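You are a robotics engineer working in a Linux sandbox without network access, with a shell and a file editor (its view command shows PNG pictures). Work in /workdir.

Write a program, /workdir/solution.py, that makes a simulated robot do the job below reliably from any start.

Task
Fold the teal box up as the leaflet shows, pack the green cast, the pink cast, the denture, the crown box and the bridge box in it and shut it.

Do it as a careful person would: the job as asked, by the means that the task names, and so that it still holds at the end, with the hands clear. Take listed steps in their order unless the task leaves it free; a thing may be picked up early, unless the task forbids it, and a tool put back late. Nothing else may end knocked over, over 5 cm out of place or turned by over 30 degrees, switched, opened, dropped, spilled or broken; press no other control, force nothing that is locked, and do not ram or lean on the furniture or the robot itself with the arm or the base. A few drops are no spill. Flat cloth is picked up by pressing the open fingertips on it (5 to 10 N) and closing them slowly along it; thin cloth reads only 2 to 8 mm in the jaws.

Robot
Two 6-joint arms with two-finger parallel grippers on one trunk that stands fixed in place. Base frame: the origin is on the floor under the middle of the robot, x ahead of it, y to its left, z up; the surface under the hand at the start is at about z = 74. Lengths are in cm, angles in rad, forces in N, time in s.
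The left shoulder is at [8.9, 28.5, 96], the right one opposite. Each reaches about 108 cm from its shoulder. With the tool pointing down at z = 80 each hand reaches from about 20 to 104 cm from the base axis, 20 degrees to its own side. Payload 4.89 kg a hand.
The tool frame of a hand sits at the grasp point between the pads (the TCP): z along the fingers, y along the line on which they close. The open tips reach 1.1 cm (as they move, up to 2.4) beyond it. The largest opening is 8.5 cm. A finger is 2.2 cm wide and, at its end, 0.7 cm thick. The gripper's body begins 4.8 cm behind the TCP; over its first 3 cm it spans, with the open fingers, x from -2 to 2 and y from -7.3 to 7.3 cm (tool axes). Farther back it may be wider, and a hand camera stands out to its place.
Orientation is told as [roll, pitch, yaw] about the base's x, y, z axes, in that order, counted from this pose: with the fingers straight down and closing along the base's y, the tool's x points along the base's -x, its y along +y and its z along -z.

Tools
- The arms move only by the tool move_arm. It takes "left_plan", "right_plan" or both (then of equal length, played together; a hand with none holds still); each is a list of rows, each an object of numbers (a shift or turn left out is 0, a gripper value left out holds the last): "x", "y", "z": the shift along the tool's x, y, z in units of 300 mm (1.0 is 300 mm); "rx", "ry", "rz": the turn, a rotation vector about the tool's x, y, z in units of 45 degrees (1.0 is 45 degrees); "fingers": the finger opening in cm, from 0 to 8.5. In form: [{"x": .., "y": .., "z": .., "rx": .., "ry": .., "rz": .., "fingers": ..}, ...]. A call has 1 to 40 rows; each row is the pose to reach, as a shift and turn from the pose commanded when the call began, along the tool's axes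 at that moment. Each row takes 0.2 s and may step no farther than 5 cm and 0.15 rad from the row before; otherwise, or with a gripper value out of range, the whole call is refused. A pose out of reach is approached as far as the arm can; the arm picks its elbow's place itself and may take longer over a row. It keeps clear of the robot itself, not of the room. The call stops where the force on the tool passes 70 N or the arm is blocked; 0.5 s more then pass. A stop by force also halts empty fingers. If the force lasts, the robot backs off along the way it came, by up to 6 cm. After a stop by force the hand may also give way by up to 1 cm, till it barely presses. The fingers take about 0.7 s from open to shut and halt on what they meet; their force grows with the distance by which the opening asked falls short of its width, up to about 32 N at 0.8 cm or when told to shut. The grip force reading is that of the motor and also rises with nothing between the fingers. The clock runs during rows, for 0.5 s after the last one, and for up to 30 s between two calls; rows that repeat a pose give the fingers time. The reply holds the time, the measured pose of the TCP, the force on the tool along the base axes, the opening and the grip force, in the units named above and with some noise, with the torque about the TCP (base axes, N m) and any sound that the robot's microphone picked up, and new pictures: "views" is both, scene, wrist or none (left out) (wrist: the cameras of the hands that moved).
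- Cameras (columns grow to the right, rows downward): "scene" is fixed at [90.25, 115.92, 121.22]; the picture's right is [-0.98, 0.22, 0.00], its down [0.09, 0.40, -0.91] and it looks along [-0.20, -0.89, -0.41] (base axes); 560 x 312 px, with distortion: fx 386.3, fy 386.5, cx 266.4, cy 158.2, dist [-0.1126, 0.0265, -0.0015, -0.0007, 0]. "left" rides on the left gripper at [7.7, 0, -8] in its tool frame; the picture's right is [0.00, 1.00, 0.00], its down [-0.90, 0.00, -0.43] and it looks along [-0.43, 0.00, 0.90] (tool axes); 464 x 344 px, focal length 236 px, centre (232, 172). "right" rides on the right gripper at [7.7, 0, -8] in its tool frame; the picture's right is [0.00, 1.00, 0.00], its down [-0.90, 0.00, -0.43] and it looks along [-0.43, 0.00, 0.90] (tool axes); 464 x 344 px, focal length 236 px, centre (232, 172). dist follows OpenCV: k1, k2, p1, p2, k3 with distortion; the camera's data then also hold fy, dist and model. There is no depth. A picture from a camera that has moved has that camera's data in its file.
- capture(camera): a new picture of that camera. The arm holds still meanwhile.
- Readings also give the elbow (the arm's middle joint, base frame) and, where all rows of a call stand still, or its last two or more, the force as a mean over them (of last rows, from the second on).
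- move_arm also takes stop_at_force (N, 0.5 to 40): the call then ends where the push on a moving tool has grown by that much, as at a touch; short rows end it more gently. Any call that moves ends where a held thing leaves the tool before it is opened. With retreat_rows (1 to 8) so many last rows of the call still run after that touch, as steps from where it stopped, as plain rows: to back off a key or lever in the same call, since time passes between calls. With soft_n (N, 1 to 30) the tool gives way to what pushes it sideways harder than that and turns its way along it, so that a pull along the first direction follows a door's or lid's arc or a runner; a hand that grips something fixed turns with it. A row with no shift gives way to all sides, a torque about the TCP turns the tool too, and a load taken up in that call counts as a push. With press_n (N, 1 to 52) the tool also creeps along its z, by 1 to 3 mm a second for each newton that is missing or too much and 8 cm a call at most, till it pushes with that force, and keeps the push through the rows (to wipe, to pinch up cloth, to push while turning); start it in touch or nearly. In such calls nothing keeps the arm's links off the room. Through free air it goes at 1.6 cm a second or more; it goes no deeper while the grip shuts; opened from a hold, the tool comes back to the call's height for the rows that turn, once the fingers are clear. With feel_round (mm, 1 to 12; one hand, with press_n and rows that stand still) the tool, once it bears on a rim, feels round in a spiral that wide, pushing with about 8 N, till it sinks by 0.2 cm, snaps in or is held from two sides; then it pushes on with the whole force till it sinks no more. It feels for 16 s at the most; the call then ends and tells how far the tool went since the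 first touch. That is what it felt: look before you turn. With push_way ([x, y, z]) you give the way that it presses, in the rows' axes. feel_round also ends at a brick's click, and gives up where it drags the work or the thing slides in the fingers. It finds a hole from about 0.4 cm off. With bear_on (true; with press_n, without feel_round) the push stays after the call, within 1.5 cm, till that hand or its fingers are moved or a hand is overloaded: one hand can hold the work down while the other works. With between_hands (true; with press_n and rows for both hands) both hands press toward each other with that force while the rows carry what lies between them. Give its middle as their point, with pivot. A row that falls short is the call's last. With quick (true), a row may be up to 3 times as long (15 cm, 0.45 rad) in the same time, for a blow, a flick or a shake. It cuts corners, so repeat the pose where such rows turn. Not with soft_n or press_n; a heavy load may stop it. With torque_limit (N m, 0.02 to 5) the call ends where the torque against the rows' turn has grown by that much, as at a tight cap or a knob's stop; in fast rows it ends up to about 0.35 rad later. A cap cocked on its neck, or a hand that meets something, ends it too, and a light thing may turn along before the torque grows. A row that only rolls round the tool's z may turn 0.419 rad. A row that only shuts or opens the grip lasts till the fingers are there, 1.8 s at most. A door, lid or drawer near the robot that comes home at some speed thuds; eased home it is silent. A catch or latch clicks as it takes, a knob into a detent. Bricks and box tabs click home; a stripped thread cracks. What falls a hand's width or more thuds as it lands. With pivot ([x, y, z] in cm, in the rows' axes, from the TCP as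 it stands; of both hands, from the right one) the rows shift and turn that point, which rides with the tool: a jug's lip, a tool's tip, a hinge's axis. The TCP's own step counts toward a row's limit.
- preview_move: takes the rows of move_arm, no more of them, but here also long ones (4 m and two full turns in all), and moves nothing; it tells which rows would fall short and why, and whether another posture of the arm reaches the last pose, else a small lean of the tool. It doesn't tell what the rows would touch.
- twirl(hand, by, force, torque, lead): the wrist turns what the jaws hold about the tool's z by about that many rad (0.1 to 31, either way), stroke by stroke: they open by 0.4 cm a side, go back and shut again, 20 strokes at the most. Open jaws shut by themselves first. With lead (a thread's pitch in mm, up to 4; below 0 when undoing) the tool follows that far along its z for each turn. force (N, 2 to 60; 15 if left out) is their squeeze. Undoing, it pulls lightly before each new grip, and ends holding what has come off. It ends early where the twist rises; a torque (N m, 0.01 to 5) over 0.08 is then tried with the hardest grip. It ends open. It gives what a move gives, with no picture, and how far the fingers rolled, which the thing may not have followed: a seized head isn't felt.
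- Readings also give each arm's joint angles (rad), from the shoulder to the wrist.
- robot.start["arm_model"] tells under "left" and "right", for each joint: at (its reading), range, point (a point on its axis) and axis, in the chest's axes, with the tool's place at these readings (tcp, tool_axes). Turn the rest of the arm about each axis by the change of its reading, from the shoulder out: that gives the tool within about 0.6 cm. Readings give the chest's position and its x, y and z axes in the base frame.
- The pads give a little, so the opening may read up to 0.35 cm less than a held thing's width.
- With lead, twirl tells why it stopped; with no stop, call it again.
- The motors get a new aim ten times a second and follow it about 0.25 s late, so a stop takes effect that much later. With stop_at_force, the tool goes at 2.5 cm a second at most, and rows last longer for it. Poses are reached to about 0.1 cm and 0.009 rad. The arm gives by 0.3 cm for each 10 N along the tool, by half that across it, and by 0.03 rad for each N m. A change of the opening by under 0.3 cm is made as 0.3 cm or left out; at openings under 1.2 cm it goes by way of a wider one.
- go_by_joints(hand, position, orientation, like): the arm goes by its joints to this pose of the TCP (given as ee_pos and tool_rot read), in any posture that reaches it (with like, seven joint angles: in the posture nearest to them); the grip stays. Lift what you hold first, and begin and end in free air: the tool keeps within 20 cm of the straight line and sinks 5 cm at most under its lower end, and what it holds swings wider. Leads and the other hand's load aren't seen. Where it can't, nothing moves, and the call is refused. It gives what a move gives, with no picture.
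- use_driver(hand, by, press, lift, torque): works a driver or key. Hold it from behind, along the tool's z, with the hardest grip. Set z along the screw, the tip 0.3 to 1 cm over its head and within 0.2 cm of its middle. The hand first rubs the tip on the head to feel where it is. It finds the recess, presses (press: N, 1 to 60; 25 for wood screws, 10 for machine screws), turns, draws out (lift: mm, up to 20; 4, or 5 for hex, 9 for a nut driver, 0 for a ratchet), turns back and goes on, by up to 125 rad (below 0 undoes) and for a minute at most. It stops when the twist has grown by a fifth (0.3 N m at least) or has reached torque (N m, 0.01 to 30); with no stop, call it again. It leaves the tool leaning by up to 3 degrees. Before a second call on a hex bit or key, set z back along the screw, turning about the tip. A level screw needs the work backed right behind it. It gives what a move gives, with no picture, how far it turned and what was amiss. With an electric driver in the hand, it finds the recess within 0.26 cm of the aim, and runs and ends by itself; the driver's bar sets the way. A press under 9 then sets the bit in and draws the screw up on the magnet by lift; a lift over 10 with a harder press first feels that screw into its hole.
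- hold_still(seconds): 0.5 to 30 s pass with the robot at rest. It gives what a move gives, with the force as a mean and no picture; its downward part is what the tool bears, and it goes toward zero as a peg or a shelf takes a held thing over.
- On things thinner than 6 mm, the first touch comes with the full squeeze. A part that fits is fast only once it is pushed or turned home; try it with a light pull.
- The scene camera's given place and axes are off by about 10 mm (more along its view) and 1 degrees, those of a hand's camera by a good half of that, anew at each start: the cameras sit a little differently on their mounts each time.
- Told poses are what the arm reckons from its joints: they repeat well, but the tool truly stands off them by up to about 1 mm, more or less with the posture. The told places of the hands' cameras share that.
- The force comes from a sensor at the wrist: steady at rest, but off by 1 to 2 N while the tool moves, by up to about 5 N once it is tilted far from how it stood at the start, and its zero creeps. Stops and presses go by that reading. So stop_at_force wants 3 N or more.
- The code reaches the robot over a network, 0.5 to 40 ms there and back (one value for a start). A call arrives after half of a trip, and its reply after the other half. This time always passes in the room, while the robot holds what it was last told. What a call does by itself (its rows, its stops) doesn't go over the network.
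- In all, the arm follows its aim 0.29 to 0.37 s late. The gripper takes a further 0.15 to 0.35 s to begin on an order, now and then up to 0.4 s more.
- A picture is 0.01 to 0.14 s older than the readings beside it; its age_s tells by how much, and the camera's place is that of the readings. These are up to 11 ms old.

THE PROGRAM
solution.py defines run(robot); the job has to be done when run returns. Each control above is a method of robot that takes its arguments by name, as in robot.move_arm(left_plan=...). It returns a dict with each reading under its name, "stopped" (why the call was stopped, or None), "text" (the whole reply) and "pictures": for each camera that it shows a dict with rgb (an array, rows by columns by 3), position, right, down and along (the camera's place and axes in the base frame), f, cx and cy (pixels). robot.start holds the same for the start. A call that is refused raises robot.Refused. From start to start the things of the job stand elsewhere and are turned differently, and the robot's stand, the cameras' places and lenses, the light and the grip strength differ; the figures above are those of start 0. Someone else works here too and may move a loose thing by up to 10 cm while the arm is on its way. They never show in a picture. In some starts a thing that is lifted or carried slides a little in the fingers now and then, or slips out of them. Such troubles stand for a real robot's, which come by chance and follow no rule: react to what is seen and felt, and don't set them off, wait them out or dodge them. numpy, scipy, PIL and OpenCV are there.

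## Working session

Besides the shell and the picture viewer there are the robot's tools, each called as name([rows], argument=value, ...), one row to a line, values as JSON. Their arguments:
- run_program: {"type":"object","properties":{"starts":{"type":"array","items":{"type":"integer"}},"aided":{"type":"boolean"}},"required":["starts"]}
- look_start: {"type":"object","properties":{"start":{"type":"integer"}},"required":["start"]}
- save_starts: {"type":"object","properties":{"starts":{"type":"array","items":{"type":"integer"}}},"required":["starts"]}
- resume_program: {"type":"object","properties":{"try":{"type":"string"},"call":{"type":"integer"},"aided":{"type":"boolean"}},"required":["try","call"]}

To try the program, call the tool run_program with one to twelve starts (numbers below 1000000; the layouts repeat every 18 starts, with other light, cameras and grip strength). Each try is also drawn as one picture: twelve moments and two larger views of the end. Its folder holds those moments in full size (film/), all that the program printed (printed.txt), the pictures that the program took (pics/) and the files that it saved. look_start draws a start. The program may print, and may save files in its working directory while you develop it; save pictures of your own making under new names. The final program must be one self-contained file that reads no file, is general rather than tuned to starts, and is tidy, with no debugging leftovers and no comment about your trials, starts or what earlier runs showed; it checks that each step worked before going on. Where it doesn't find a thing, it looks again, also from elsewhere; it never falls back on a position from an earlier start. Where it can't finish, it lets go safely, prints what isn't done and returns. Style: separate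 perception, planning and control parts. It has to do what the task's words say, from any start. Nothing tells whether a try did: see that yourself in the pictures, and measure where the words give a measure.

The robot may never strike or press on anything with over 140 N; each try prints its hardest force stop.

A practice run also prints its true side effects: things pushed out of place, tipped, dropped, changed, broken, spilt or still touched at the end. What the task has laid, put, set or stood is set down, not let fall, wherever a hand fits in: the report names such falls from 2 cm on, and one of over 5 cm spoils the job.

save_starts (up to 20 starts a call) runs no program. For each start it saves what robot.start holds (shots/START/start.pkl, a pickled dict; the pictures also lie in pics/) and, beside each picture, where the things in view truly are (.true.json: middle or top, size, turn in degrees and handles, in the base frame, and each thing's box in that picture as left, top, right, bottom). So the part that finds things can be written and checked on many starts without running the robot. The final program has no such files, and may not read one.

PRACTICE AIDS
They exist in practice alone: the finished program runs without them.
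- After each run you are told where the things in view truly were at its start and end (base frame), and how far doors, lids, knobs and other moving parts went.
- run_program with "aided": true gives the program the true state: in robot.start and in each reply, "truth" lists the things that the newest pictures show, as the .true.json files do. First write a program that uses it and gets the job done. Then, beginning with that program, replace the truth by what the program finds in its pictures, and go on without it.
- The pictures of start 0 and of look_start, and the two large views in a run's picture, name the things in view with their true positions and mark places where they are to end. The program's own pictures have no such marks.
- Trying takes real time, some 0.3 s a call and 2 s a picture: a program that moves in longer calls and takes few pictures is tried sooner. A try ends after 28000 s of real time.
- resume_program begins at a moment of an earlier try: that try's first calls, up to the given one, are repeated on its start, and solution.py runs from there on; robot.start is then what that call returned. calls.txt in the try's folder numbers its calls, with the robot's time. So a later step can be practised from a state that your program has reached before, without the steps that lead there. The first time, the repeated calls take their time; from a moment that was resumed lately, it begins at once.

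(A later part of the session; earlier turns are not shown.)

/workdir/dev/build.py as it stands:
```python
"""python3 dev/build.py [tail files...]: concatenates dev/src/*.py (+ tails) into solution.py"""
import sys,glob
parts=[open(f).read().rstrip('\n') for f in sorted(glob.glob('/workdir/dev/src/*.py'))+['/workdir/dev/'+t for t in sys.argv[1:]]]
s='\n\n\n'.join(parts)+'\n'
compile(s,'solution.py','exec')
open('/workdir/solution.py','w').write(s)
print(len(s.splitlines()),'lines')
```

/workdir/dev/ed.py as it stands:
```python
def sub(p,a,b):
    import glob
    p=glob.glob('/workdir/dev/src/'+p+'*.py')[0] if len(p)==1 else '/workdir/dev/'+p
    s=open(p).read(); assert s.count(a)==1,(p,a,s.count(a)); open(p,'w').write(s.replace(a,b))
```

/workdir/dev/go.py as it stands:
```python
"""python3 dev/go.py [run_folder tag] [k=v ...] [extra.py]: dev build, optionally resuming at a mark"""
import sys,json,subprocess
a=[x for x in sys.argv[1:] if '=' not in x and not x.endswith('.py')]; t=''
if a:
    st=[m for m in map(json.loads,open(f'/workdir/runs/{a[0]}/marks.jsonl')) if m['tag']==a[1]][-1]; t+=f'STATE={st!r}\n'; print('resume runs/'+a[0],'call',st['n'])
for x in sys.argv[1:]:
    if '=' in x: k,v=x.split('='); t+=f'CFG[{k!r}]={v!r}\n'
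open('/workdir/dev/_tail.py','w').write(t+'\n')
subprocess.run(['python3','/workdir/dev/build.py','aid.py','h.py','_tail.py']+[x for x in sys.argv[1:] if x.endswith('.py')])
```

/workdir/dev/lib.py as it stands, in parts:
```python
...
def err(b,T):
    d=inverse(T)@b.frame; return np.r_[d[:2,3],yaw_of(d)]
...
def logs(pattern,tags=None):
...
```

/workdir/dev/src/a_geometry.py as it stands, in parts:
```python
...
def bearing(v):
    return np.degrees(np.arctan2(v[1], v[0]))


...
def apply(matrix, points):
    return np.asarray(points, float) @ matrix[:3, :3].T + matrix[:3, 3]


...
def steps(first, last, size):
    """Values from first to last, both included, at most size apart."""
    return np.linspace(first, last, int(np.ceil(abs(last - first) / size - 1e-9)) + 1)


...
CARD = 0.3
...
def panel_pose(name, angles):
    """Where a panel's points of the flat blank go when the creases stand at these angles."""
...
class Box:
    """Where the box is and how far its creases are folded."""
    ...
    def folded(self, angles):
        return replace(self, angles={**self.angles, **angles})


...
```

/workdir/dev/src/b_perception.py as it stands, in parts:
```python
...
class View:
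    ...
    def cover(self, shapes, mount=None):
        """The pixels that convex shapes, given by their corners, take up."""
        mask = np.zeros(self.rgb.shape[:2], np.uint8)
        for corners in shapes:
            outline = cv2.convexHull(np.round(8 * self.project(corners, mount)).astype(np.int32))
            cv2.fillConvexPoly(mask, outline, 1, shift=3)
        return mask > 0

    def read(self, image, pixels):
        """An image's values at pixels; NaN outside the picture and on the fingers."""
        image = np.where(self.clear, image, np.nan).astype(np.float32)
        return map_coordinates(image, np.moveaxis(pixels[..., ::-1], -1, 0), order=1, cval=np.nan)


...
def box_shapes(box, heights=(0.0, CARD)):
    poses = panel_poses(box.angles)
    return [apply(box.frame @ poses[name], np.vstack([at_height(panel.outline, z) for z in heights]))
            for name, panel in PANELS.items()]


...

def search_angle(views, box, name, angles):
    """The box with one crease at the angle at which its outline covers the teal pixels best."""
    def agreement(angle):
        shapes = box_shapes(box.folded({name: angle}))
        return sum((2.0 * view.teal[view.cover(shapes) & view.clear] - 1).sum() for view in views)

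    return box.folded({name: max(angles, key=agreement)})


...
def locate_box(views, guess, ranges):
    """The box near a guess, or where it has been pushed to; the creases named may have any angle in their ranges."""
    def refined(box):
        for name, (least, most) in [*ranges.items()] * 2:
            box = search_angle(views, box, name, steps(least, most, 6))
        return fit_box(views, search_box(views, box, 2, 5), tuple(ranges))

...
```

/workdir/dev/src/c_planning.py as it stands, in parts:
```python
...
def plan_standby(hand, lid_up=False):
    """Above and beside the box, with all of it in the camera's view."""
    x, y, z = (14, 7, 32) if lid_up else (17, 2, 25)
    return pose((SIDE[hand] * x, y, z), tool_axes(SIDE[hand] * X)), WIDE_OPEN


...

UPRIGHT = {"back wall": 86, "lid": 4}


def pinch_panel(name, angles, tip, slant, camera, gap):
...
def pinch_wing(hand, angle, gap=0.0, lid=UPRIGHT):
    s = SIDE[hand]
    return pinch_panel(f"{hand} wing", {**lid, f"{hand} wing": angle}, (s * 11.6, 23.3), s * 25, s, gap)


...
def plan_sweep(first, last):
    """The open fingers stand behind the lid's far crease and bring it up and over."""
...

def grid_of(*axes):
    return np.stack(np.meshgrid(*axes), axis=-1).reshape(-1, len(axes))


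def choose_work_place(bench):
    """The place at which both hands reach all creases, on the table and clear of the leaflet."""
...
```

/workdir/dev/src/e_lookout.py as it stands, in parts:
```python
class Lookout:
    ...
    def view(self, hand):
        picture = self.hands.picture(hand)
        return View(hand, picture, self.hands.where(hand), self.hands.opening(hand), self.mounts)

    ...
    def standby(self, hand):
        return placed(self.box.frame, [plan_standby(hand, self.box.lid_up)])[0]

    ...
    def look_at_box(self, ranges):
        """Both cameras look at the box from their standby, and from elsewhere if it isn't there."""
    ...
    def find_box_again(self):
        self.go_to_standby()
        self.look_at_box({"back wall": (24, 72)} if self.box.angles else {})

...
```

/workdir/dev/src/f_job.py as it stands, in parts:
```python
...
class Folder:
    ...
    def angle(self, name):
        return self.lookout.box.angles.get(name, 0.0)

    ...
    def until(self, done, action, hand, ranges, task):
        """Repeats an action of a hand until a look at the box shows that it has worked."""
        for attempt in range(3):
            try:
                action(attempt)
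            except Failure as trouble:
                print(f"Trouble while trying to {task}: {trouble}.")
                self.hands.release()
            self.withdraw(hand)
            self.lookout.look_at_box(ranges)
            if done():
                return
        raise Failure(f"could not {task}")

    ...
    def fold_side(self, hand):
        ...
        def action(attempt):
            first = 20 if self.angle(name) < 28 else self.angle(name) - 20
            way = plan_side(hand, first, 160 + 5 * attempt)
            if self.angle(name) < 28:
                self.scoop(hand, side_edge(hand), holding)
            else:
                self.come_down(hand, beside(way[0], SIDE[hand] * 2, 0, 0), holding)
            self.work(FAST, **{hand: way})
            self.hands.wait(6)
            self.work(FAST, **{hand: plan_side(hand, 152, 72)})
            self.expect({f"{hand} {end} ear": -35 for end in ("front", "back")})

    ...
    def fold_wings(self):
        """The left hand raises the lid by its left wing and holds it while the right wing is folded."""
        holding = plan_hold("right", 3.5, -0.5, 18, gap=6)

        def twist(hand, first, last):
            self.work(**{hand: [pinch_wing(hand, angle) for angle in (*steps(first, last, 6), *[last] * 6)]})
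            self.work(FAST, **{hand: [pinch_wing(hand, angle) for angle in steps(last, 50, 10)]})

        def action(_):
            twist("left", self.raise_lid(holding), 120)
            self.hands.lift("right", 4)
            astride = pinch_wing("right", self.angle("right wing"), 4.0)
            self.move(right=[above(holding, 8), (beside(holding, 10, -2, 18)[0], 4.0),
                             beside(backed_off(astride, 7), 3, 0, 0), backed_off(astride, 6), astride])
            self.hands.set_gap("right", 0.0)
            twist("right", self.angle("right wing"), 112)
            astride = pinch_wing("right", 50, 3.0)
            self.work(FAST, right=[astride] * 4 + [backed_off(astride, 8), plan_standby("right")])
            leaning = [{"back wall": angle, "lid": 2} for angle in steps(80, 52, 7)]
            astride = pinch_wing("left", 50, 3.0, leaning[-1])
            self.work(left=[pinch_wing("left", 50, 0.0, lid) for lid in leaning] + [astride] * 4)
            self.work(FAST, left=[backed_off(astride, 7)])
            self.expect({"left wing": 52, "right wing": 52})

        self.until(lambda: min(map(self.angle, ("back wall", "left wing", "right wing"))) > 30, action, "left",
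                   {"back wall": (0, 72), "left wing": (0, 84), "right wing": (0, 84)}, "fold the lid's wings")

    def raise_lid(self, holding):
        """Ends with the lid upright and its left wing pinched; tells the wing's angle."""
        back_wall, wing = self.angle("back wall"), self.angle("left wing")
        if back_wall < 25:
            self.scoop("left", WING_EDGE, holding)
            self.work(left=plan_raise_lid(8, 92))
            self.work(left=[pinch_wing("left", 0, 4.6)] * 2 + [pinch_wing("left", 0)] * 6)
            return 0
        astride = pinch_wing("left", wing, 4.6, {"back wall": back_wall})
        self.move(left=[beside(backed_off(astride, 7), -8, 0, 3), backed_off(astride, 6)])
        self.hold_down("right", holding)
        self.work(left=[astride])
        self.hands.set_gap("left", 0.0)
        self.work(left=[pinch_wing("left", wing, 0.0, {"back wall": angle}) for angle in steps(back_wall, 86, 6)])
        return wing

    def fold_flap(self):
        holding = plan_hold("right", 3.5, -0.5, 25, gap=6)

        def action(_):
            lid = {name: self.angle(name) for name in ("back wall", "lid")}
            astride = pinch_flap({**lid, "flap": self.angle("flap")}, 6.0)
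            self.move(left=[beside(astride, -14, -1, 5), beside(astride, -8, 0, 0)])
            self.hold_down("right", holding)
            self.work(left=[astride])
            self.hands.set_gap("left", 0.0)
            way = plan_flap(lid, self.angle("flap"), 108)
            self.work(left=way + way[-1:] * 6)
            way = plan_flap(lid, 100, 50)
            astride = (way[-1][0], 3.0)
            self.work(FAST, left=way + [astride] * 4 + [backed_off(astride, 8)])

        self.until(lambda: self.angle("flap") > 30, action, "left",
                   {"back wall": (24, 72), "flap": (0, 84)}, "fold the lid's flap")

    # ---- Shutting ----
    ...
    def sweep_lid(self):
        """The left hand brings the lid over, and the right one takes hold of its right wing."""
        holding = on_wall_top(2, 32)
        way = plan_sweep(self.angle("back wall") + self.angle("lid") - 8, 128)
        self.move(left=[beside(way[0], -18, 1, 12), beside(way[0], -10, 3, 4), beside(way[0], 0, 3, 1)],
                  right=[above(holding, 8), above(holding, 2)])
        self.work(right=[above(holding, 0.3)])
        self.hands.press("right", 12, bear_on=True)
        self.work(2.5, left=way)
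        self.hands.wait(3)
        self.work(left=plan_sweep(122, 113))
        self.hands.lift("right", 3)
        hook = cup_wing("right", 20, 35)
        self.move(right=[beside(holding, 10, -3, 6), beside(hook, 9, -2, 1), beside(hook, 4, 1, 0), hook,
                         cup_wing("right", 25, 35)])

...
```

```bash
cd /workdir && cat dev/src/a_geometry.py; cat dev/w4.py; cat dev/lib.py | head -60
```

```text
"""Fold a mailer box from its flat blank, pack five dental things in it and shut it.

Lengths are in cm, forces in N and angles in degrees unless a name says otherwise.
Poses are 4 x 4 matrices.  The box frame lies on the table under the middle of the box's floor,
with x toward its right side, y toward its lid and z up.
"""
import re
from dataclasses import dataclass, field, replace
from functools import cached_property

import cv2
import numpy as np
from scipy.ndimage import binary_dilation, distance_transform_edt, label, map_coordinates, maximum_filter1d
from scipy.optimize import least_squares
from scipy.spatial.transform import Rotation

# ======================================================================================
# Geometry
# ======================================================================================

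X, Y, Z = np.eye(3)
SIDE = {"left": -1, "right": 1}
OTHER = {"left": "right", "right": "left"}
ARM_BASE = {"left": np.array([6.0, 42.0, 0.0]), "right": np.array([6.0, -42.0, 0.0])}
TABLE = 74.0


class Failure(Exception):
    """A step did not work and could not be put right."""


def vec(*values):
    return np.array(values, float)


def unit(v):
    return np.asarray(v, float) / np.linalg.norm(v)


def sin(degrees):
    return np.sin(np.radians(degrees))


def cos(degrees):
    return np.cos(np.radians(degrees))


def wrap(degrees, period=360.0):
    return (degrees + period / 2) % period - period / 2


def heading(degrees):
    return vec(cos(degrees), sin(degrees), 0)


def bearing(v):
    return np.degrees(np.arctan2(v[1], v[0]))


def rotation_of(vector):
    return cv2.Rodrigues(np.asarray(vector, float))[0]


def turn(axis, degrees):
    return rotation_of(unit(axis) * np.radians(degrees))


def pose(position=(0, 0, 0), rotation=None):
    matrix = np.eye(4)
    matrix[:3, 3] = position
    if rotation is not None:
        matrix[:3, :3] = rotation
    return matrix


def flat_pose(x, y, z, yaw):
    return pose((x, y, z), turn(Z, yaw))


def yaw_of(matrix):
    return bearing(matrix[:3, 0])


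def inverse(matrix):
    return pose(-matrix[:3, :3].T @ matrix[:3, 3], matrix[:3, :3].T)


def apply(matrix, points):
    return np.asarray(points, float) @ matrix[:3, :3].T + matrix[:3, 3]


def shifted(matrix, shift):
    return pose(matrix[:3, 3] + shift, matrix[:3, :3])


def at_level(matrix, other):
    """A pose raised or lowered to the height of another one."""
    return shifted(matrix, (other - matrix)[2, 3] * Z)


def turn_about(point, axis, degrees):
    rotation = turn(axis, degrees)
    return pose(np.asarray(point, float) - rotation @ point, rotation)


def turn_between(a, b):
    """The rotation vector (rad, outer axes) that takes pose a's axes to pose b's."""
    return Rotation.from_matrix(b[:3, :3] @ a[:3, :3].T).as_rotvec()


def is_near(a, b):
    return np.linalg.norm((a - b)[:3, 3]) < 2.5 and np.linalg.norm(turn_between(a, b)) < 0.2


def blend(a, b, share):
    rotation = rotation_of(turn_between(a, b) * share) @ a[:3, :3]
    return pose(a[:3, 3] + (b[:3, 3] - a[:3, 3]) * share, rotation)


def steps(first, last, size):
    """Values from first to last, both included, at most size apart."""
    return np.linspace(first, last, int(np.ceil(abs(last - first) / size - 1e-9)) + 1)


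def both_halves(half):
    """An outline that is symmetric about the y axis, from its right half."""
    return tuple(half) + tuple((-x, y) for x, y in reversed(half))


def at_height(points, height):
    return np.column_stack([points, np.full(len(points), height)])


def hull(points):
    """The convex outline round points, seen from above; it runs anticlockwise."""
    return cv2.convexHull(np.asarray(points, np.float32)[:, :2].copy())[:, 0].astype(float)


def clearance(outline, points):
    """How far points lie outside a convex outline, seen from above; negative inside."""
    sides = np.roll(outline, -1, axis=0) - outline
    offsets = np.asarray(points, float)[..., None, :2] - outline
    depth = ((offsets[..., 0] * sides[:, 1] - offsets[..., 1] * sides[:, 0]) / np.hypot(*sides.T)).max(axis=-1)
    shares = np.clip((offsets * sides).sum(axis=-1) / (sides ** 2).sum(axis=1), 0, 1)
    return np.where(depth > 0, np.linalg.norm(offsets - shares[..., None] * sides, axis=-1).min(axis=-1), depth)


def excess(values, limit):
    return np.maximum(np.asarray(values) - limit, 0)


# ---- The gripper ----

WIDE_OPEN = 8.5
FINGER_HALF_WIDTH = 1.1
PAD_THICKNESS = 0.7
CAMERA_PLACE = vec(7.7, 0, -8)


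def tip_reach(gap):
    """How far the fingertips reach beyond the TCP; they swing forward as they close."""
    return np.sqrt(5.75 ** 2 - (gap / 2 - 0.55) ** 2) - 3.3


def tool_axes(camera, lean=0.0, toward=None):
    """Fingers down, the camera on the given side, the wrist leaning toward a level direction."""
    x = unit(camera)
    upright = np.column_stack([x, np.cross(-Z, x), -Z])
    return turn(np.cross(Z, x if toward is None else toward), lean) @ upright


def tool_at(point, axes, local):
    """The tool pose that puts a point given in the tool frame at a place."""
    return pose(np.asarray(point, float) - axes @ np.asarray(local, float), axes)


def tips_at(point, axes, gap):
    return tool_at(point, axes, (0, 0, tip_reach(gap)))


def tips_against(point, normal, axes, gap):
    """The tool pose in which the fingertips just touch a plane, their middle facing the point."""
    corners = np.array([(x * FINGER_HALF_WIDTH, y * (gap / 2 + back), -rise)
                        for x in (-1, 1) for y in (-1, 1)
                        for back, rise in ((PAD_THICKNESS, 0.0), (1.2, 0.7))])
    stand_off = np.max(-(corners @ axes.T) @ normal)
    return tips_at(np.asarray(point, float) + stand_off * normal, axes, gap)


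# ---- The box ----

CARD = 0.3


@dataclass(frozen=True)
class Panel:
    """A piece of the blank: its outline and its crease, as they lie in the flat blank."""
    parent: str
    crease: tuple
    outward: tuple
    outline: tuple


def make_panels():
    panels = {
        "floor": Panel("", (0, 0), (0, 0), both_halves([(9.65, -8.15), (9.65, 8.15)])),
        "front wall": Panel("floor", (0, -8.15), (0, -1),
                            both_halves([(9.75, -13.7), (9.75, -8.15)])),
        "wall top": Panel("front wall", (0, -13.7), (0, -1),
                          both_halves([(9.3, -14.35), (9.3, -13.7)])),
        "inner wall": Panel("wall top", (0, -14.35), (0, -1), both_halves(
            [(3.6, -19.5), (3.9, -19.8), (6.8, -19.8), (7.1, -19.5), (9.0, -19.5), (9.3, -14.35)])),
        "back wall": Panel("floor", (0, 8.15), (0, 1), both_halves([(9.55, 8.15), (9.55, 13.65)])),
        "lid": Panel("back wall", (0, 13.65), (0, 1), both_halves([(9.2, 13.65), (9.2, 28.85)])),
        "flap": Panel("lid", (0, 28.85), (0, 1), both_halves([(8.65, 28.85), (7.45, 33.4)])),
    }
    for name, s in SIDE.items():
        def mirrored(points):
            return tuple((s * x, y) for x, y in points)

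        panels[f"{name} side"] = Panel("floor", (s * 9.65, 0), (s, 0), mirrored(
            [(9.65, -8.0), (15.05, -8.0), (15.05, 8.0), (9.65, 8.0)]))
        for end, e in (("front", -1), ("back", 1)):
            panels[f"{name} {end} ear"] = Panel(f"{name} side", (s * 12.4, e * 7.85), (0, e), mirrored(
                [(9.95, e * 7.85), (14.85, e * 7.85), (14.85, e * 11.8), (13.85, e * 13.75),
                 (9.95, e * 13.75)]))
        panels[f"{name} wing"] = Panel("lid", (s * 9.2, 21.3), (s, 0), mirrored(
            [(9.2, 14.25), (9.9, 14.4), (10.9, 15.05), (11.9, 16.15), (12.8, 17.7), (13.65, 19.5),
             (13.65, 26.5), (9.2, 28.25)]))
    return panels


PANELS = make_panels()


def panel_pose(name, angles):
    """Where a panel's points of the flat blank go when the creases stand at these angles."""
    panel = PANELS[name]
    if not panel.parent:
        return np.eye(4)
    fold = turn_about(vec(*panel.crease, CARD / 2), np.cross(vec(*panel.outward, 0), Z),
                      angles.get(name, 0.0))
    return panel_pose(panel.parent, angles) @ fold


def panel_poses(angles):
    """As panel_pose, for all panels."""
    poses = {"floor": np.eye(4)}
    for name, panel in list(PANELS.items())[1:]:
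        axis = (panel.outward[1], -panel.outward[0], 0)
        poses[name] = poses[panel.parent] @ turn_about(vec(*panel.crease, CARD / 2), axis, angles.get(name, 0.0))
    return poses


@dataclass(frozen=True)
class Box:
    """Where the box is and how far its creases are folded."""
    x: float
    y: float
    yaw: float
    angles: dict = field(default_factory=dict)

    @property
    def frame(self):
        return flat_pose(self.x, self.y, TABLE, self.yaw)

    @property
    def lid_up(self):
        return 20 < self.angles.get("back wall", 0) < 80

    def folded(self, angles):
        return replace(self, angles={**self.angles, **angles})


# ---- The things to pack ----

@dataclass(frozen=True)
class Grip:
    """How a thing is held: the direction of closing and the fingertips' place, in its own frame."""
    across: float
    offset: float
    width: float
    height: float


@dataclass(frozen=True)
class Kind:
    """A thing's colour, corners and grips, and its place in the box, which suits the first grip."""
    hue: float
    corners: np.ndarray
    symmetry: int
    grips: tuple
    place: tuple


def solid(*layers):
    return np.vstack([at_height(both_halves(half), z) for heights, half in layers for z in heights])


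CAST = solid(((0.0, 1.0), [(2.4, 2.9), (3.3, 1.3), (2.07, -2.1), (0.0, -2.9)]),
             ((1.9,), [(3.05, 2.6), (3.05, 1.5), (2.2, -1.3), (0.8, -2.5)]),
             ((2.5,), [(2.7, 2.3), (2.7, 1.2), (2.0, -1.1), (0.7, -2.2)]))
DENTURE = solid(((0.3, 0.8), [(3.1, 2.8), (3.25, 2.15), (2.7, -0.5), (1.85, -1.9), (0.65, -2.7)]),
                ((1.8,), [(2.7, 2.1), (2.65, 0.9), (2.2, -0.5), (1.6, -1.45), (0.45, -2.25)]))
CAST_GRIPS = (Grip(90, 0.0, 5.0, 1.35), Grip(0, 1.2, 6.6, 0.6))
RED = -12
KINDS = {
    "green cast": Kind(125, CAST, 360, CAST_GRIPS, (-1.1, 4.2, 110)),
    "pink cast": Kind(27, CAST, 360, CAST_GRIPS, (4.7, 2.7, -21)),
    "denture": Kind(RED, DENTURE, 360, (Grip(0, 1.2, 6.25, 0.9), Grip(90, 0.0, 5.5, 0.5)), (-2.55, -3.7, 180)),
    "crown box": Kind(RED, solid(((0.0, 2.2), [(2.1, 2.1), (2.1, -2.1)])), 90,
                      (Grip(0, 0.0, 4.2, 1.1),), (-6.45, 1.2, 90)),
    "bridge box": Kind(238, solid(((0.0, 2.2), [(2.9, 1.9), (2.9, -1.9)])), 180,
                       (Grip(90, 0.0, 3.8, 1.1), Grip(0, 0.0, 5.8, 0.6)), (4.35, -3.5, -90)),
}


@dataclass(frozen=True)
class Thing:
    """Where a thing stands, and by how much its outline differed from the pictures."""
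    name: str
    x: float
    y: float
    z: float
    yaw: float
    misfit: float = 0.0

    @property
    def frame(self):
        return flat_pose(self.x, self.y, self.z, self.yaw)

    @property
    def place(self):
        return vec(self.x, self.y, self.z)

    @property
    def corners(self):
        return apply(self.frame, KINDS[self.name].corners)

    def motion_to(self, other):
        """The least motion that brings this thing to where another sighting shows it."""
        yaw = self.yaw + wrap(other.yaw - self.yaw, KINDS[self.name].symmetry)
        return replace(other, yaw=yaw).frame @ inverse(self.frame)

    def moved(self, motion):
        frame = motion @ self.frame
        return Thing(self.name, *frame[:3, 3], yaw_of(frame))
exec(open('/workdir/dev/lib.py').read())
D=[d for d in logs('054_start110',['look'])][-4:-3]
ims=[]
for d in D:
    b=Box(**d['box'])
    ims+=[draw(v,b,2) for v in d['V']]
sheet(ims,2)
import glob,pickle,time,sys
for _f in sorted(glob.glob('/workdir/dev/src/[abc]*.py')): exec(compile(open(_f).read(),_f,'exec'))
np.set_printoptions(suppress=True,linewidth=220,precision=2)
def surveys(): 
    for f in sorted(glob.glob('/workdir/runs/03[89]*/survey.pkl')):
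        d=pickle.load(open(f,'rb')); m={h:np.zeros(6) for h in SIDE}
        yield int(f.split('start')[1].split('/')[0]),d,m,[View(h,p,T,8.5,m) for h,p,T in d['shots']]
def err(b,T):
    d=inverse(T)@b.frame; return np.r_[d[:2,3],yaw_of(d)]
def draw(view,box=None,s=2,edges=None):
    im=cv2.resize(view.rgb.astype(np.uint8)[:,:,::-1],None,fx=s,fy=s,interpolation=cv2.INTER_CUBIC)
    cs,_=cv2.findContours(cv2.resize((~view.clear).astype(np.uint8),None,fx=s,fy=s),0,1); cv2.drawContours(im,cs,-1,(255,0,255),1)
    if box is not None:
        for sh in box_shapes(box,(CARD,)): cv2.polylines(im,[np.round((view.project(sh)+.5)*s*8-4).astype(np.int32)],True,(0,0,255),1,cv2.LINE_AA,3)
        e=find_box_edges(view,box,3)
        for p in e.seen: cv2.circle(im,tuple(np.round((p+.5)*s-.5).astype(int)),1,(0,255,255),-1)
    return im
def sheet(ims,c=3,name='/workdir/v/a.png'):
    ims=list(ims)
    while len(ims)%c: ims.append(ims[0]*0)
    cv2.imwrite(name,np.vstack([np.hstack(ims[i:i+c]) for i in range(0,len(ims),c)]))
def logs(pattern,tags=None):
    for f in sorted(glob.glob('/workdir/runs/'+pattern+'/log.pkl')):
        with open(f,'rb') as fh:
            while True:
                try: d=pickle.load(fh)
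                except EOFError: break
                if tags and d['tag'] not in tags: continue
                d['run']=f.split('/')[-2]; d['V']=[View(h,p,T,g,d['mounts']) for h,p,T,g,_ in d['views']]; d['T']={}
                for v in d['views']: d['T'].update(v[4])
                yield d
def true_thing(T,name):
    t=T.get(name); return None if t is None else Thing(name,*t['centre'][:2],t['foot_top_z'][0],t['yaw'])
def crop(view,thing,r=50,s=3,extra=None):
    im=view.rgb.astype(np.uint8)[:,:,::-1].copy()
    c=view.project(thing.place+Z).round().astype(int)
    big=cv2.resize(im,None,fx=s,fy=s,interpolation=cv2.INTER_CUBIC)
    if extra is not None:
        cs,_=cv2.findContours(cv2.resize(extra.astype(np.uint8),None,fx=s,fy=s,interpolation=0),cv2.RETR_LIST,1); cv2.drawContours(big,cs,-1,(0,255,0),1)
    big=cv2.copyMakeBorder(big,300*s,300*s,300*s,300*s,0); x,y=(np.clip(c,-200,600)+300)*s
    return big[y-r*s:y+r*s,x-r*s:x+r*s]
def fake_view(hand,tool,gap=8.5):
    R=tool[:3,:3]; d=unit((-.9,0,-.43)); a=unit((-.43,0,.9))
    return View(hand,dict(rgb=np.zeros((344,464,3)),f=236.,cx=232.,cy=172.,position=apply(tool,CAMERA_PLACE),right=R@Y,down=R@d,along=R@a),tool,gap,{h:np.zeros(6) for h in SIDE})
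```

```bash
cd /workdir/dev && python3 - <<'E'
exec(open('ed.py').read())
sub('a','''    @property
    def lid_up(self):
        return 20 < self.angles.get("back wall", 0) < 80
''','''    @property
    def lid_slope(self):
        """How steeply the lid's far crease stands over the back wall's foot."""
        _, y, z = apply(panel_pose("lid", self.angles), (0, 28.85, CARD / 2))
        return bearing((y - 8.15, z))
''')
sub('e','plan_standby(hand, self.box.lid_up)','plan_standby(hand, 20 < self.box.lid_slope < 110)')
sub('a','''def both_halves(half):''','''def grid_of(*axes):
    return np.stack(np.meshgrid(*axes), axis=-1).reshape(-1, len(axes))


def both_halves(half):''')
sub('c','''def grid_of(*axes):
    return np.stack(np.meshgrid(*axes), axis=-1).reshape(-1, len(axes))


''','')
sub('b','''def search_angle(views, box, name, angles):
    """The box with one crease at the angle at which its outline covers the teal pixels best."""
    def agreement(angle):
        shapes = box_shapes(box.folded({name: angle}))
        return sum((2.0 * view.teal[view.cover(shapes) & view.clear] - 1).sum() for view in views)

    return box.folded({name: max(angles, key=agreement)})
''','''def search_angles(views, box, ranges):
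    """The box with some creases at the angles at which its outline covers the teal pixels best."""
    def agreement(folded):
        shapes = box_shapes(folded)
        return sum((2.0 * view.teal[view.cover(shapes) & view.clear] - 1).sum() for view in views)

    choices = grid_of(*(steps(least, most, 6) for least, most in ranges.values()))
    return max((box.folded(dict(zip(ranges, angles))) for angles in choices), key=agreement)
''')
sub('b','''        for name, (least, most) in [*ranges.items()] * 2:
            box = search_angle(views, box, name, steps(least, most, 6))
''','''        for name in [*ranges] * 2:
            together = {name, "back wall"} if name == "lid" else {name}
            box = search_angles(views, box, {crease: ranges[crease] for crease in ranges if crease in together})
''')
sub('c','''UPRIGHT = {"back wall": 86, "lid": 4}
''','''UPRIGHT = {"back wall": 86, "lid": 4}
LEANING = {"back wall": (18, 72), "lid": (0, 30)}
''')
sub('e','''self.look_at_box({"back wall": (24, 72)} if self.box.angles else {})''','''self.look_at_box(LEANING if self.box.angles else {})''')
sub('f','''        self.until(lambda: min(map(self.angle, ("back wall", "left wing", "right wing"))) > 30, action, "left",
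                   {"back wall": (0, 72), "left wing": (0, 84), "right wing": (0, 84)}, "fold the lid's wings")
''','''        self.until(lambda: min(self.lookout.box.lid_slope, self.angle("left wing"), self.angle("right wing")) > 30,
                   action, "left", {**LEANING, "back wall": (0, 72), "left wing": (0, 84), "right wing": (0, 84)},
                   "fold the lid's wings")
''')
sub('f','''        back_wall, wing = self.angle("back wall"), self.angle("left wing")
        if back_wall < 25:
''','''        slope, wing = self.lookout.box.lid_slope, self.angle("left wing")
        if slope < 25:
''')
sub('f','''pinch_wing("left", wing, 4.6, {"back wall": back_wall})''','''pinch_wing("left", wing, 4.6, self.lookout.box.angles)''')
sub('f','''for angle in steps(back_wall, 86, 6)])''','''for angle in steps(slope, 86, 6)])''')
sub('f','''        self.until(lambda: self.angle("flap") > 30, action, "left",
                   {"back wall": (24, 72), "flap": (0, 84)}, "fold the lid's flap")
''','''        self.until(lambda: self.angle("flap") > 30, action, "left", {**LEANING, "flap": (0, 84)}, "fold the lid's flap")
''')
sub('f','''plan_sweep(self.angle("back wall") + self.angle("lid") - 8, 128)''','''plan_sweep(self.lookout.box.lid_slope - 7, 128)''')
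E
cat > w9.py <<'E'
exec(open('/workdir/dev/lib.py').read())
for d in logs(sys.argv[1],['look']):
    r=d.get('ranges') or {}
    if 'back wall' not in r or 'true' not in d: continue
    r={**LEANING,**r} if 'left wing' in r else {**r,**LEANING}
    t0=time.time(); g=Box(**d['before']); b=locate_box(d['V'],g,r); x,y,yaw,A=d['true']; T=Box(x,y,yaw,A); o=Box(**d['box'])
    print(d['run'][-3:],err(b,T.frame),'old',err(o,T.frame),f'slope {T.lid_slope:.0f}/{b.lid_slope:.0f}/{o.lid_slope:.0f}',' '.join(f'{n[:7]} {A.get(n,0):.0f}/{b.angles[n]:.0f}' for n in r),f'{time.time()-t0:.1f}s')
E
python3 w9.py '054*'
```

```text
102 [0.   0.17 0.08] old [0.   0.17 0.05] slope 36/37/38 back wa 36/37 lid -0/-1 left wi 53/52 right w 48/51 0.8s
102 [ 0.02  0.14 -0.04] old [ 0.02  0.13 -0.03] slope 40/39/38 back wa 37/37 flap 109/43 lid 4/1 0.5s
102 [-0.01  0.11  0.13] old [-0.01  0.14  0.11] slope 39/39/39 back wa 37/37 flap 111/49 lid 2/2 0.6s
102 [-0.03  0.15  0.16] old [-0.03  0.16  0.15] slope 37/39/39 back wa 37/37 lid -0/2 0.5s
104 [0.08 0.18 0.22] old [0.08 0.17 0.19] slope 36/37/37 back wa 36/36 lid -0/1 left wi 53/54 right w 49/51 0.7s
104 [0.09 0.16 0.4 ] old [0.09 0.18 0.37] slope 40/38/37 back wa 37/36 flap 109/43 lid 4/2 0.6s
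104 [0.08 0.14 0.45] old [0.07 0.17 0.43] slope 37/38/37 back wa 37/36 lid -0/2 0.5s
105 [ 0.09  0.02 -0.06] old [ 0.09  0.01 -0.04] slope 38/38/38 back wa 38/38 lid -0/1 left wi 53/52 right w 48/54 0.8s
105 [0.07 0.05 0.03] old [0.06 0.06 0.02] slope 42/40/39 back wa 38/38 flap 52/32 lid 4/2 0.6s
105 [0.06 0.05 0.01] old [0.06 0.08 0.04] slope 39/40/39 back wa 38/37 lid 0/3 0.5s
108 [ 0.06 -0.    0.07] old [0.06 0.01 0.08] slope 37/37/37 back wa 37/37 lid -0/0 left wi 53/56 right w 48/50 0.7s
108 [0.03 0.02 0.09] old [0.04 0.02 0.04] slope 40/39/38 back wa 37/37 flap 109/39 lid 4/3 0.6s
108 [0.06 0.03 0.07] old [0.06 0.05 0.08] slope 38/39/38 back wa 37/37 lid -0/2 0.5s
110 [0.07 0.07 0.18] old [0.07 0.14 0.19] slope 45/46/45 back wa 31/31 lid 19/20 left wi 49/56 right w 47/48 0.7s
110 [ 0.07  0.04 -0.02] old [0.08 0.06 0.1 ] slope 41/48/45 back wa 31/30 flap 49/36 lid 14/23 0.6s
110 [0.08 0.05 0.05] old [0.09 0.08 0.35] slope 45/48/38 back wa 31/30 lid 20/24 0.5s
112 [-0.01  0.1  -0.02] old [-0.01  0.1  -0.02] slope 36/37/37 back wa 36/37 lid -0/-0 left wi 52/51 right w 49/51 0.7s
112 [-0.05  0.07  0.06] old [-0.05  0.07  0.11] slope 40/38/38 back wa 36/36 flap 108/46 lid 4/2 0.6s
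112 [-0.02  0.06  0.08] old [-0.03  0.09  0.07] slope 37/38/38 back wa 36/36 lid -0/3 0.5s
113 [0.1  0.03 0.08] old [0.1  0.03 0.09] slope 0/0/0 back wa 0/-1 lid -0/1 left wi -0/-4 right w 0/-3 0.7s
113 [0.09 0.03 0.04] old [ 0.09  0.03 -0.  ] slope 37/37/37 back wa 36/37 lid -0/0 left wi 53/56 right w 48/50 0.6s
113 [0.12 0.03 0.07] old [0.12 0.05 0.06] slope 40/39/38 back wa 37/36 flap 108/34 lid 4/3 0.5s
113 [0.09 0.06 0.08] old [0.09 0.08 0.07] slope 37/39/38 back wa 37/37 lid -0/3 0.5s
116 [0.03 0.11 0.2 ] old [0.03 0.11 0.18] slope 0/0/0 back wa -0/-1 lid 0/2 left wi 0/8 right w 0/-3 0.7s
116 [0.04 0.09 0.12] old [0.03 0.1  0.14] slope 37/37/37 back wa 37/36 lid -0/1 left wi 53/53 right w 48/50 0.7s
116 [0.03 0.13 0.19] old [0.03 0.13 0.18] slope 40/39/38 back wa 37/36 flap 109/45 lid 4/3 0.5s
116 [0.04 0.13 0.21] old [0.04 0.13 0.21] slope 38/39/38 back wa 37/36 lid -0/3 0.5s
117 [-0.1   0.14 -0.17] old [-0.1   0.14 -0.17] slope 36/37/37 back wa 36/36 lid -0/0 left wi 52/51 right w 49/49 0.7s
117 [-0.07  0.12 -0.15] old [-0.07  0.12 -0.18] slope 40/38/37 back wa 36/36 flap 109/17 lid 4/2 0.5s
117 [-0.08  0.12 -0.04] old [-0.08  0.12 -0.02] slope 39/38/38 back wa 37/36 flap 110/46 lid 3/2 0.6s
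117 [-0.11  0.09 -0.01] old [-0.11  0.1  -0.03] slope 39/38/38 back wa 37/36 flap 111/45 lid 2/2 0.6s
119 [0.05 0.01 0.14] old [0.05 0.01 0.13] slope 37/38/38 back wa 37/38 lid -0/-0 left wi 52/52 right w 49/50 0.7s
119 [0.05 0.03 0.04] old [ 0.05  0.06 -0.02] slope 40/39/39 back wa 37/37 flap 108/38 lid 4/2 0.6s
119 [0.06 0.   0.03] old [0.06 0.01 0.01] slope 38/39/39 back wa 37/37 lid -0/2 0.5s
```

```bash
cd /workdir/dev && python3 - <<'E'
exec(open('ed.py').read())
sub('f','for attempt in range(3):\n            try:','for attempt in range(4):\n            try:')
sub('f','160 + 5 * attempt','160 + 3 * attempt')
E
cd ..; python3 dev/go.py; cat dev/o.sh dev/f.sh
```

```text
2416 lines
#!/bin/bash
# dev/o.sh run_folder : compact log
sed -e 's/ z74.. tl0//' -e 's/  */ /g' -e 's/ M\[[^]]*\]//g' -e 's/\[ /[/g' -e 's/ \]/]/g' /workdir/runs/$1/out.txt | grep -v 'held thing left' | cut -c1-${2:-200}
#!/bin/bash
# dev/f.sh NNN : troubles only
for d in /workdir/runs/$1_*; do r=$(basename $d); echo "== $r $(grep -o 'MARK [a-z]*' $d/out.txt | tail -1)"; /workdir/dev/o.sh $r 170 | grep -E 'Trouble|MOVED|LOST|FAILED|NOT FOUND|STOPPED|^[<A-Za-z].*(Error|Failure|Refused)|mm 0.[2-9]' | uniq | head -${2:-6}; done
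```

run_program(starts=[107,109,117,121,124,128,129,131,132,133,134,136], aided=true)

```text
start 107: the program ran to its end; ended at 973 s after 432 calls; force stops 0; side effects: none; picture: runs/057_start107/film.png
truly, at the start (base frame, cm): teal box middle [73.7, 22.9, 74.1], turned -52.0 degrees; green cast middle [109.3, 46.8, 75.3], turned 143.0 degrees; teal box inside top [73.8, 23.0, 74.3], turned -52.0 degrees; pink cast middle [103.7, 59.0, 75.3], turned 59.0 degrees; denture middle [81.2, -5.6, 75.0], turned 127.0 degrees; crown box middle [60.1, -1.5, 75.1], turned 179.0 degrees; bridge box middle [43.8, 5.4, 75.1], turned 80.0 degrees; teal box right front ear middle [72.8, 6.5, 74.1], turned to -0.0 degrees (shut 90.0, open 0.0); teal box left side middle [66.0, 32.6, 74.1], turned to 0.0 degrees (shut 90.0, open 0.0); teal box inner wall middle [60.2, 12.4, 74.1], turned to -0.0 degrees (shut 90.0, open 0.0); teal box left back ear middle [74.5, 39.2, 74.1], turned to 0.0 degrees (shut 90.0, open 0.0); teal box wall top middle [62.6, 14.2, 74.1], turned to -0.0 degrees (shut 90.0, open 0.0); teal box left front ear middle [57.6, 26.0, 74.1], turned to -0.0 degrees (shut 90.0, open 0.0); teal box front wall middle [65.1, 16.1, 74.1], turned to -0.0 degrees (shut 90.0, open 0.0); teal box left lid wing middle [83.8, 45.1, 74.1], turned to 0.0 degrees (shut 90.0, open 0.0); teal box right side middle [81.3, 13.1, 74.1], turned to 0.0 degrees (shut 90.0, open 0.0)
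truly, at the end (base frame, cm): teal box left lid wing middle [49.4, 7.6, 77.8], turned to 88.2 degrees (shut 90.0, open 0.0); teal box right lid wing middle [61.0, -6.9, 77.8], turned to 88.2 degrees (shut 90.0, open 0.0); teal box left side middle [49.0, 7.7, 76.9], turned to 90.4 degrees (shut 90.0, open 0.0); teal box right side middle [61.0, -7.4, 76.9], turned to 90.2 degrees (shut 90.0, open 0.0); teal box lid middle [55.5, 0.6, 79.9], turned to 90.8 degrees (shut 90.0, open 0.0); teal box wall top middle [48.8, -4.7, 79.6], turned to 93.9 degrees (shut 90.0, open 0.0); teal box back wall middle [61.4, 5.3, 76.9], turned to 87.6 degrees (shut 90.0, open 0.0); teal box lid flap middle [49.5, -4.2, 77.8], turned to 88.7 degrees (shut 90.0, open 0.0); teal box inner wall middle [49.1, -4.5, 76.9], turned to 85.4 degrees (shut 90.0, open 0.0); teal box front wall middle [48.6, -4.9, 76.9], turned to 89.5 degrees (shut 90.0, open 0.0)
truly, parts that move: teal box right front ear turns from 90 (shut) to 0 (open) degrees: -0 at the start, -65.6 to 144 on the way, 89.6 at the end; teal box left side turns from 90 (shut) to 0 (open) degrees: 0 at the start, 0 to 156 on the way, 90.4 at the end; teal box inner wall turns from 90 (shut) to 0 (open) degrees: -0 at the start, -0 to 109 on the way, 85.4 at the end; teal box left back ear turns from 90 (shut) to 0 (open) degrees: 0 at the start, -62.3 to 149.2 on the way, 89.5 at the end; teal box wall top turns from 90 (shut) to 0 (open) degrees: -0 at the start, -0 to 98.5 on the way, 93.9 at the end; teal box left front ear turns from 90 (shut) to 0 (open) degrees: -0 at the start, -62.4 to 145.1 on the way, 89.6 at the end; teal box front wall turns from 90 (shut) to 0 (open) degrees: -0 at the start, -0 to 90.9 on the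 way, 89.5 at the end; teal box left lid wing turns from 90 (shut) to 0 (open) degrees: 0 at the start, 0 to 117.6 on the way, 88.2 at the end

start 109: the program ran to its end; ended at 973 s after 445 calls; force stops 0; side effects: none; picture: runs/057_start109/film.png
truly, at the start (base frame, cm): teal box middle [72.0, 23.9, 74.1], turned -28.0 degrees; green cast middle [103.0, 62.4, 75.3], turned -176.0 degrees; teal box inside top [72.1, 24.1, 74.3], turned -28.0 degrees; pink cast middle [109.1, 45.5, 75.3], turned 178.0 degrees; denture middle [68.3, -14.8, 75.0], turned -166.0 degrees; crown box middle [48.9, 8.2, 75.1], turned 45.0 degrees; bridge box middle [58.4, 2.1, 75.1], turned 114.0 degrees; teal box left back ear middle [66.1, 39.2, 74.1], turned to 0.0 degrees (shut 90.0, open 0.0); teal box left side middle [61.0, 29.7, 74.1], turned to 0.0 degrees (shut 90.0, open 0.0); teal box left lid wing middle [72.2, 48.4, 74.1], turned to 0.0 degrees (shut 90.0, open 0.0); teal box inner wall middle [64.0, 8.9, 74.1], turned to -0.0 degrees (shut 90.0, open 0.0); teal box back wall middle [77.1, 33.6, 74.1], turned to -0.0 degrees (shut 90.0, open 0.0); teal box left front ear middle [56.0, 20.2, 74.1], turned to -0.0 degrees (shut 90.0, open 0.0); teal box wall top middle [65.5, 11.5, 74.1], turned to -0.0 degrees (shut 90.0, open 0.0); teal box lid middle [82.0, 42.8, 74.1], turned to -0.0 degrees (shut 90.0, open 0.0); teal box front wall middle [66.9, 14.3, 74.1], turned to -0.0 degrees (shut 90.0, open 0.0)
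truly, at the end (base frame, cm): teal box left lid wing middle [49.3, 7.5, 77.7], turned to 88.2 degrees (shut 90.0, open 0.0); teal box left side middle [48.8, 7.6, 76.9], turned to 90.1 degrees (shut 90.0, open 0.0); teal box right lid wing middle [60.2, -7.5, 77.7], turned to 88.2 degrees (shut 90.0, open 0.0); teal box right side middle [60.2, -8.0, 76.9], turned to 90.0 degrees (shut 90.0, open 0.0); teal box lid middle [55.1, 0.2, 79.8], turned to 91.3 degrees (shut 90.0, open 0.0); teal box wall top middle [48.2, -4.8, 79.6], turned to 90.8 degrees (shut 90.0, open 0.0); teal box back wall middle [61.2, 4.7, 76.9], turned to 87.6 degrees (shut 90.0, open 0.0); teal box lid flap middle [48.8, -4.3, 77.6], turned to 88.3 degrees (shut 90.0, open 0.0); teal box inner wall middle [48.5, -4.6, 76.9], turned to 88.4 degrees (shut 90.0, open 0.0); teal box front wall middle [47.9, -5.0, 76.9], turned to 89.5 degrees (shut 90.0, open 0.0)
truly, parts that move: teal box left back ear turns from 90 (shut) to 0 (open) degrees: 0 at the start, -65.5 to 148 on the way, 89.5 at the end; teal box left side turns from 90 (shut) to 0 (open) degrees: 0 at the start, 0 to 157 on the way, 90.1 at the end; teal box left lid wing turns from 90 (shut) to 0 (open) degrees: 0 at the start, 0 to 118.5 on the way, 88.2 at the end; teal box inner wall turns from 90 (shut) to 0 (open) degrees: -0 at the start, -0 to 108.8 on the way, 88.4 at the end; teal box back wall turns from 90 (shut) to 0 (open) degrees: -0 at the start, -0 to 90.4 on the way, 87.6 at the end; teal box left front ear turns from 90 (shut) to 0 (open) degrees: -0 at the start, -65.6 to 145.6 on the way, 89.6 at the end; teal box wall top turns from 90 (shut) to 0 (open) degrees: -0 at the start, -0 to 98.5 on the way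, 90.8 at the end; teal box lid turns from 90 (shut) to 0 (open) degrees: -0 at the start, -0.2 to 91.3 on the way, 91.3 at the end

start 117: the program ran to its end; ended at 871 s after 402 calls; force stops 0; side effects: none; picture: runs/057_start117/film.png
truly, at the start (base frame, cm): teal box middle [70.4, 24.1, 74.1], turned -35.0 degrees; green cast middle [97.1, 59.7, 75.3], turned -35.0 degrees; teal box inside top [70.5, 24.2, 74.3], turned -35.0 degrees; pink cast middle [112.1, 47.7, 75.3], turned 89.0 degrees; denture middle [50.1, 0.2, 75.0], turned -6.0 degrees; crown box middle [41.9, 4.0, 75.1], turned 147.0 degrees; bridge box middle [64.2, -2.4, 75.1], turned -61.0 degrees; teal box inner wall middle [60.6, 10.1, 74.1], turned to -0.0 degrees (shut 90.0, open 0.0); teal box wall top middle [62.4, 12.6, 74.1], turned to -0.0 degrees (shut 90.0, open 0.0); teal box right front ear middle [74.4, 8.1, 74.1], turned to -0.0 degrees (shut 90.0, open 0.0); teal box front wall middle [64.2, 15.1, 74.1], turned to -0.0 degrees (shut 90.0, open 0.0); teal box left side middle [60.3, 31.2, 74.1], turned to 0.0 degrees (shut 90.0, open 0.0); teal box left back ear middle [66.5, 40.0, 74.1], turned to 0.0 degrees (shut 90.0, open 0.0); teal box right side middle [80.6, 16.9, 74.1], turned to 0.0 degrees (shut 90.0, open 0.0); teal box left front ear middle [54.1, 22.4, 74.1], turned to -0.0 degrees (shut 90.0, open 0.0); leaflet middle [97.0, -2.1, 87.3], turned -145.0 degrees
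truly, at the end (base frame, cm): teal box middle [52.3, 4.7, 74.1], turned -59.0 degrees; teal box left lid wing middle [47.9, 12.9, 77.8], turned to 88.2 degrees (shut 90.0, open 0.0); teal box right lid wing middle [57.3, -3.1, 77.8], turned to 88.1 degrees (shut 90.0, open 0.0); teal box left side middle [47.4, 13.0, 76.9], turned to 90.0 degrees (shut 90.0, open 0.0); teal box right side middle [57.3, -3.6, 76.9], turned to 89.6 degrees (shut 90.0, open 0.0); teal box lid middle [53.0, 5.1, 79.9], turned to 90.5 degrees (shut 90.0, open 0.0); teal box wall top middle [45.6, 0.7, 79.6], turned to 93.5 degrees (shut 90.0, open 0.0); teal box back wall middle [59.4, 9.0, 76.9], turned to 87.5 degrees (shut 90.0, open 0.0); teal box lid flap middle [46.3, 1.1, 77.9], turned to 88.9 degrees (shut 90.0, open 0.0); teal box inner wall middle [45.9, 0.9, 76.9], turned to 85.8 degrees (shut 90.0, open 0.0); teal box front wall middle [45.3, 0.5, 76.9], turned to 89.5 degrees (shut 90.0, open 0.0); leaflet middle [97.0, -2.1, 87.3], turned -145.0 degrees
truly, parts that move: teal box inner wall turns from 90 (shut) to 0 (open) degrees: -0 at the start, -0 to 109.3 on the way, 85.8 at the end; teal box wall top turns from 90 (shut) to 0 (open) degrees: -0 at the start, -0 to 98.4 on the way, 93.5 at the end; teal box right front ear turns from 90 (shut) to 0 (open) degrees: -0 at the start, -65.5 to 144 on the way, 89.6 at the end; teal box front wall turns from 90 (shut) to 0 (open) degrees: -0 at the start, -0 to 90.8 on the way, 89.5 at the end; teal box left side turns from 90 (shut) to 0 (open) degrees: 0 at the start, 0 to 157.8 on the way, 90 at the end; teal box left back ear turns from 90 (shut) to 0 (open) degrees: 0 at the start, -68.1 to 149.1 on the way, 89.5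 at the end; teal box right side turns from 90 (shut) to 0 (open) degrees: 0 at the start, 0 to 157 on the way, 89.6 at the end; teal box left front ear turns from 90 (shut) to 0 (open) degrees: -0 at the start, -68.2 to 145.2 on the way, 89.6 at the end

start 121: the program ran to its end; ended at 868 s after 395 calls; force stops 0; side effects: none; picture: runs/057_start121/film.png
truly, at the start (base frame, cm): teal box middle [76.1, 22.6, 74.1], turned -17.0 degrees; green cast middle [106.1, 62.8, 75.3], turned 62.0 degrees; teal box inside top [76.1, 22.7, 74.3], turned -17.0 degrees; pink cast middle [99.4, 53.7, 75.3], turned -60.0 degrees; denture middle [56.0, -14.4, 75.0], turned -77.0 degrees; crown box middle [51.5, 15.8, 75.1], turned -12.0 degrees; bridge box middle [52.1, 1.2, 75.1], turned 165.0 degrees; teal box left lid wing middle [71.7, 46.6, 74.1], turned to 0.0 degrees (shut 90.0, open 0.0); teal box left back ear middle [67.4, 36.5, 74.1], turned to 0.0 degrees (shut 90.0, open 0.0); teal box inner wall middle [71.0, 6.3, 74.1], turned to -0.0 degrees (shut 90.0, open 0.0); teal box lid middle [82.4, 42.9, 74.1], turned to -0.0 degrees (shut 90.0, open 0.0); teal box left side middle [64.2, 26.2, 74.1], turned to 0.0 degrees (shut 90.0, open 0.0); teal box back wall middle [79.3, 33.0, 74.1], turned to -0.0 degrees (shut 90.0, open 0.0); teal box wall top middle [71.9, 9.2, 74.1], turned to -0.0 degrees (shut 90.0, open 0.0); teal box lid flap middle [85.3, 52.4, 74.1], turned to 0.0 degrees (shut 90.0, open 0.0); teal box left front ear middle [61.0, 16.0, 74.1], turned to -0.0 degrees (shut 90.0, open 0.0)
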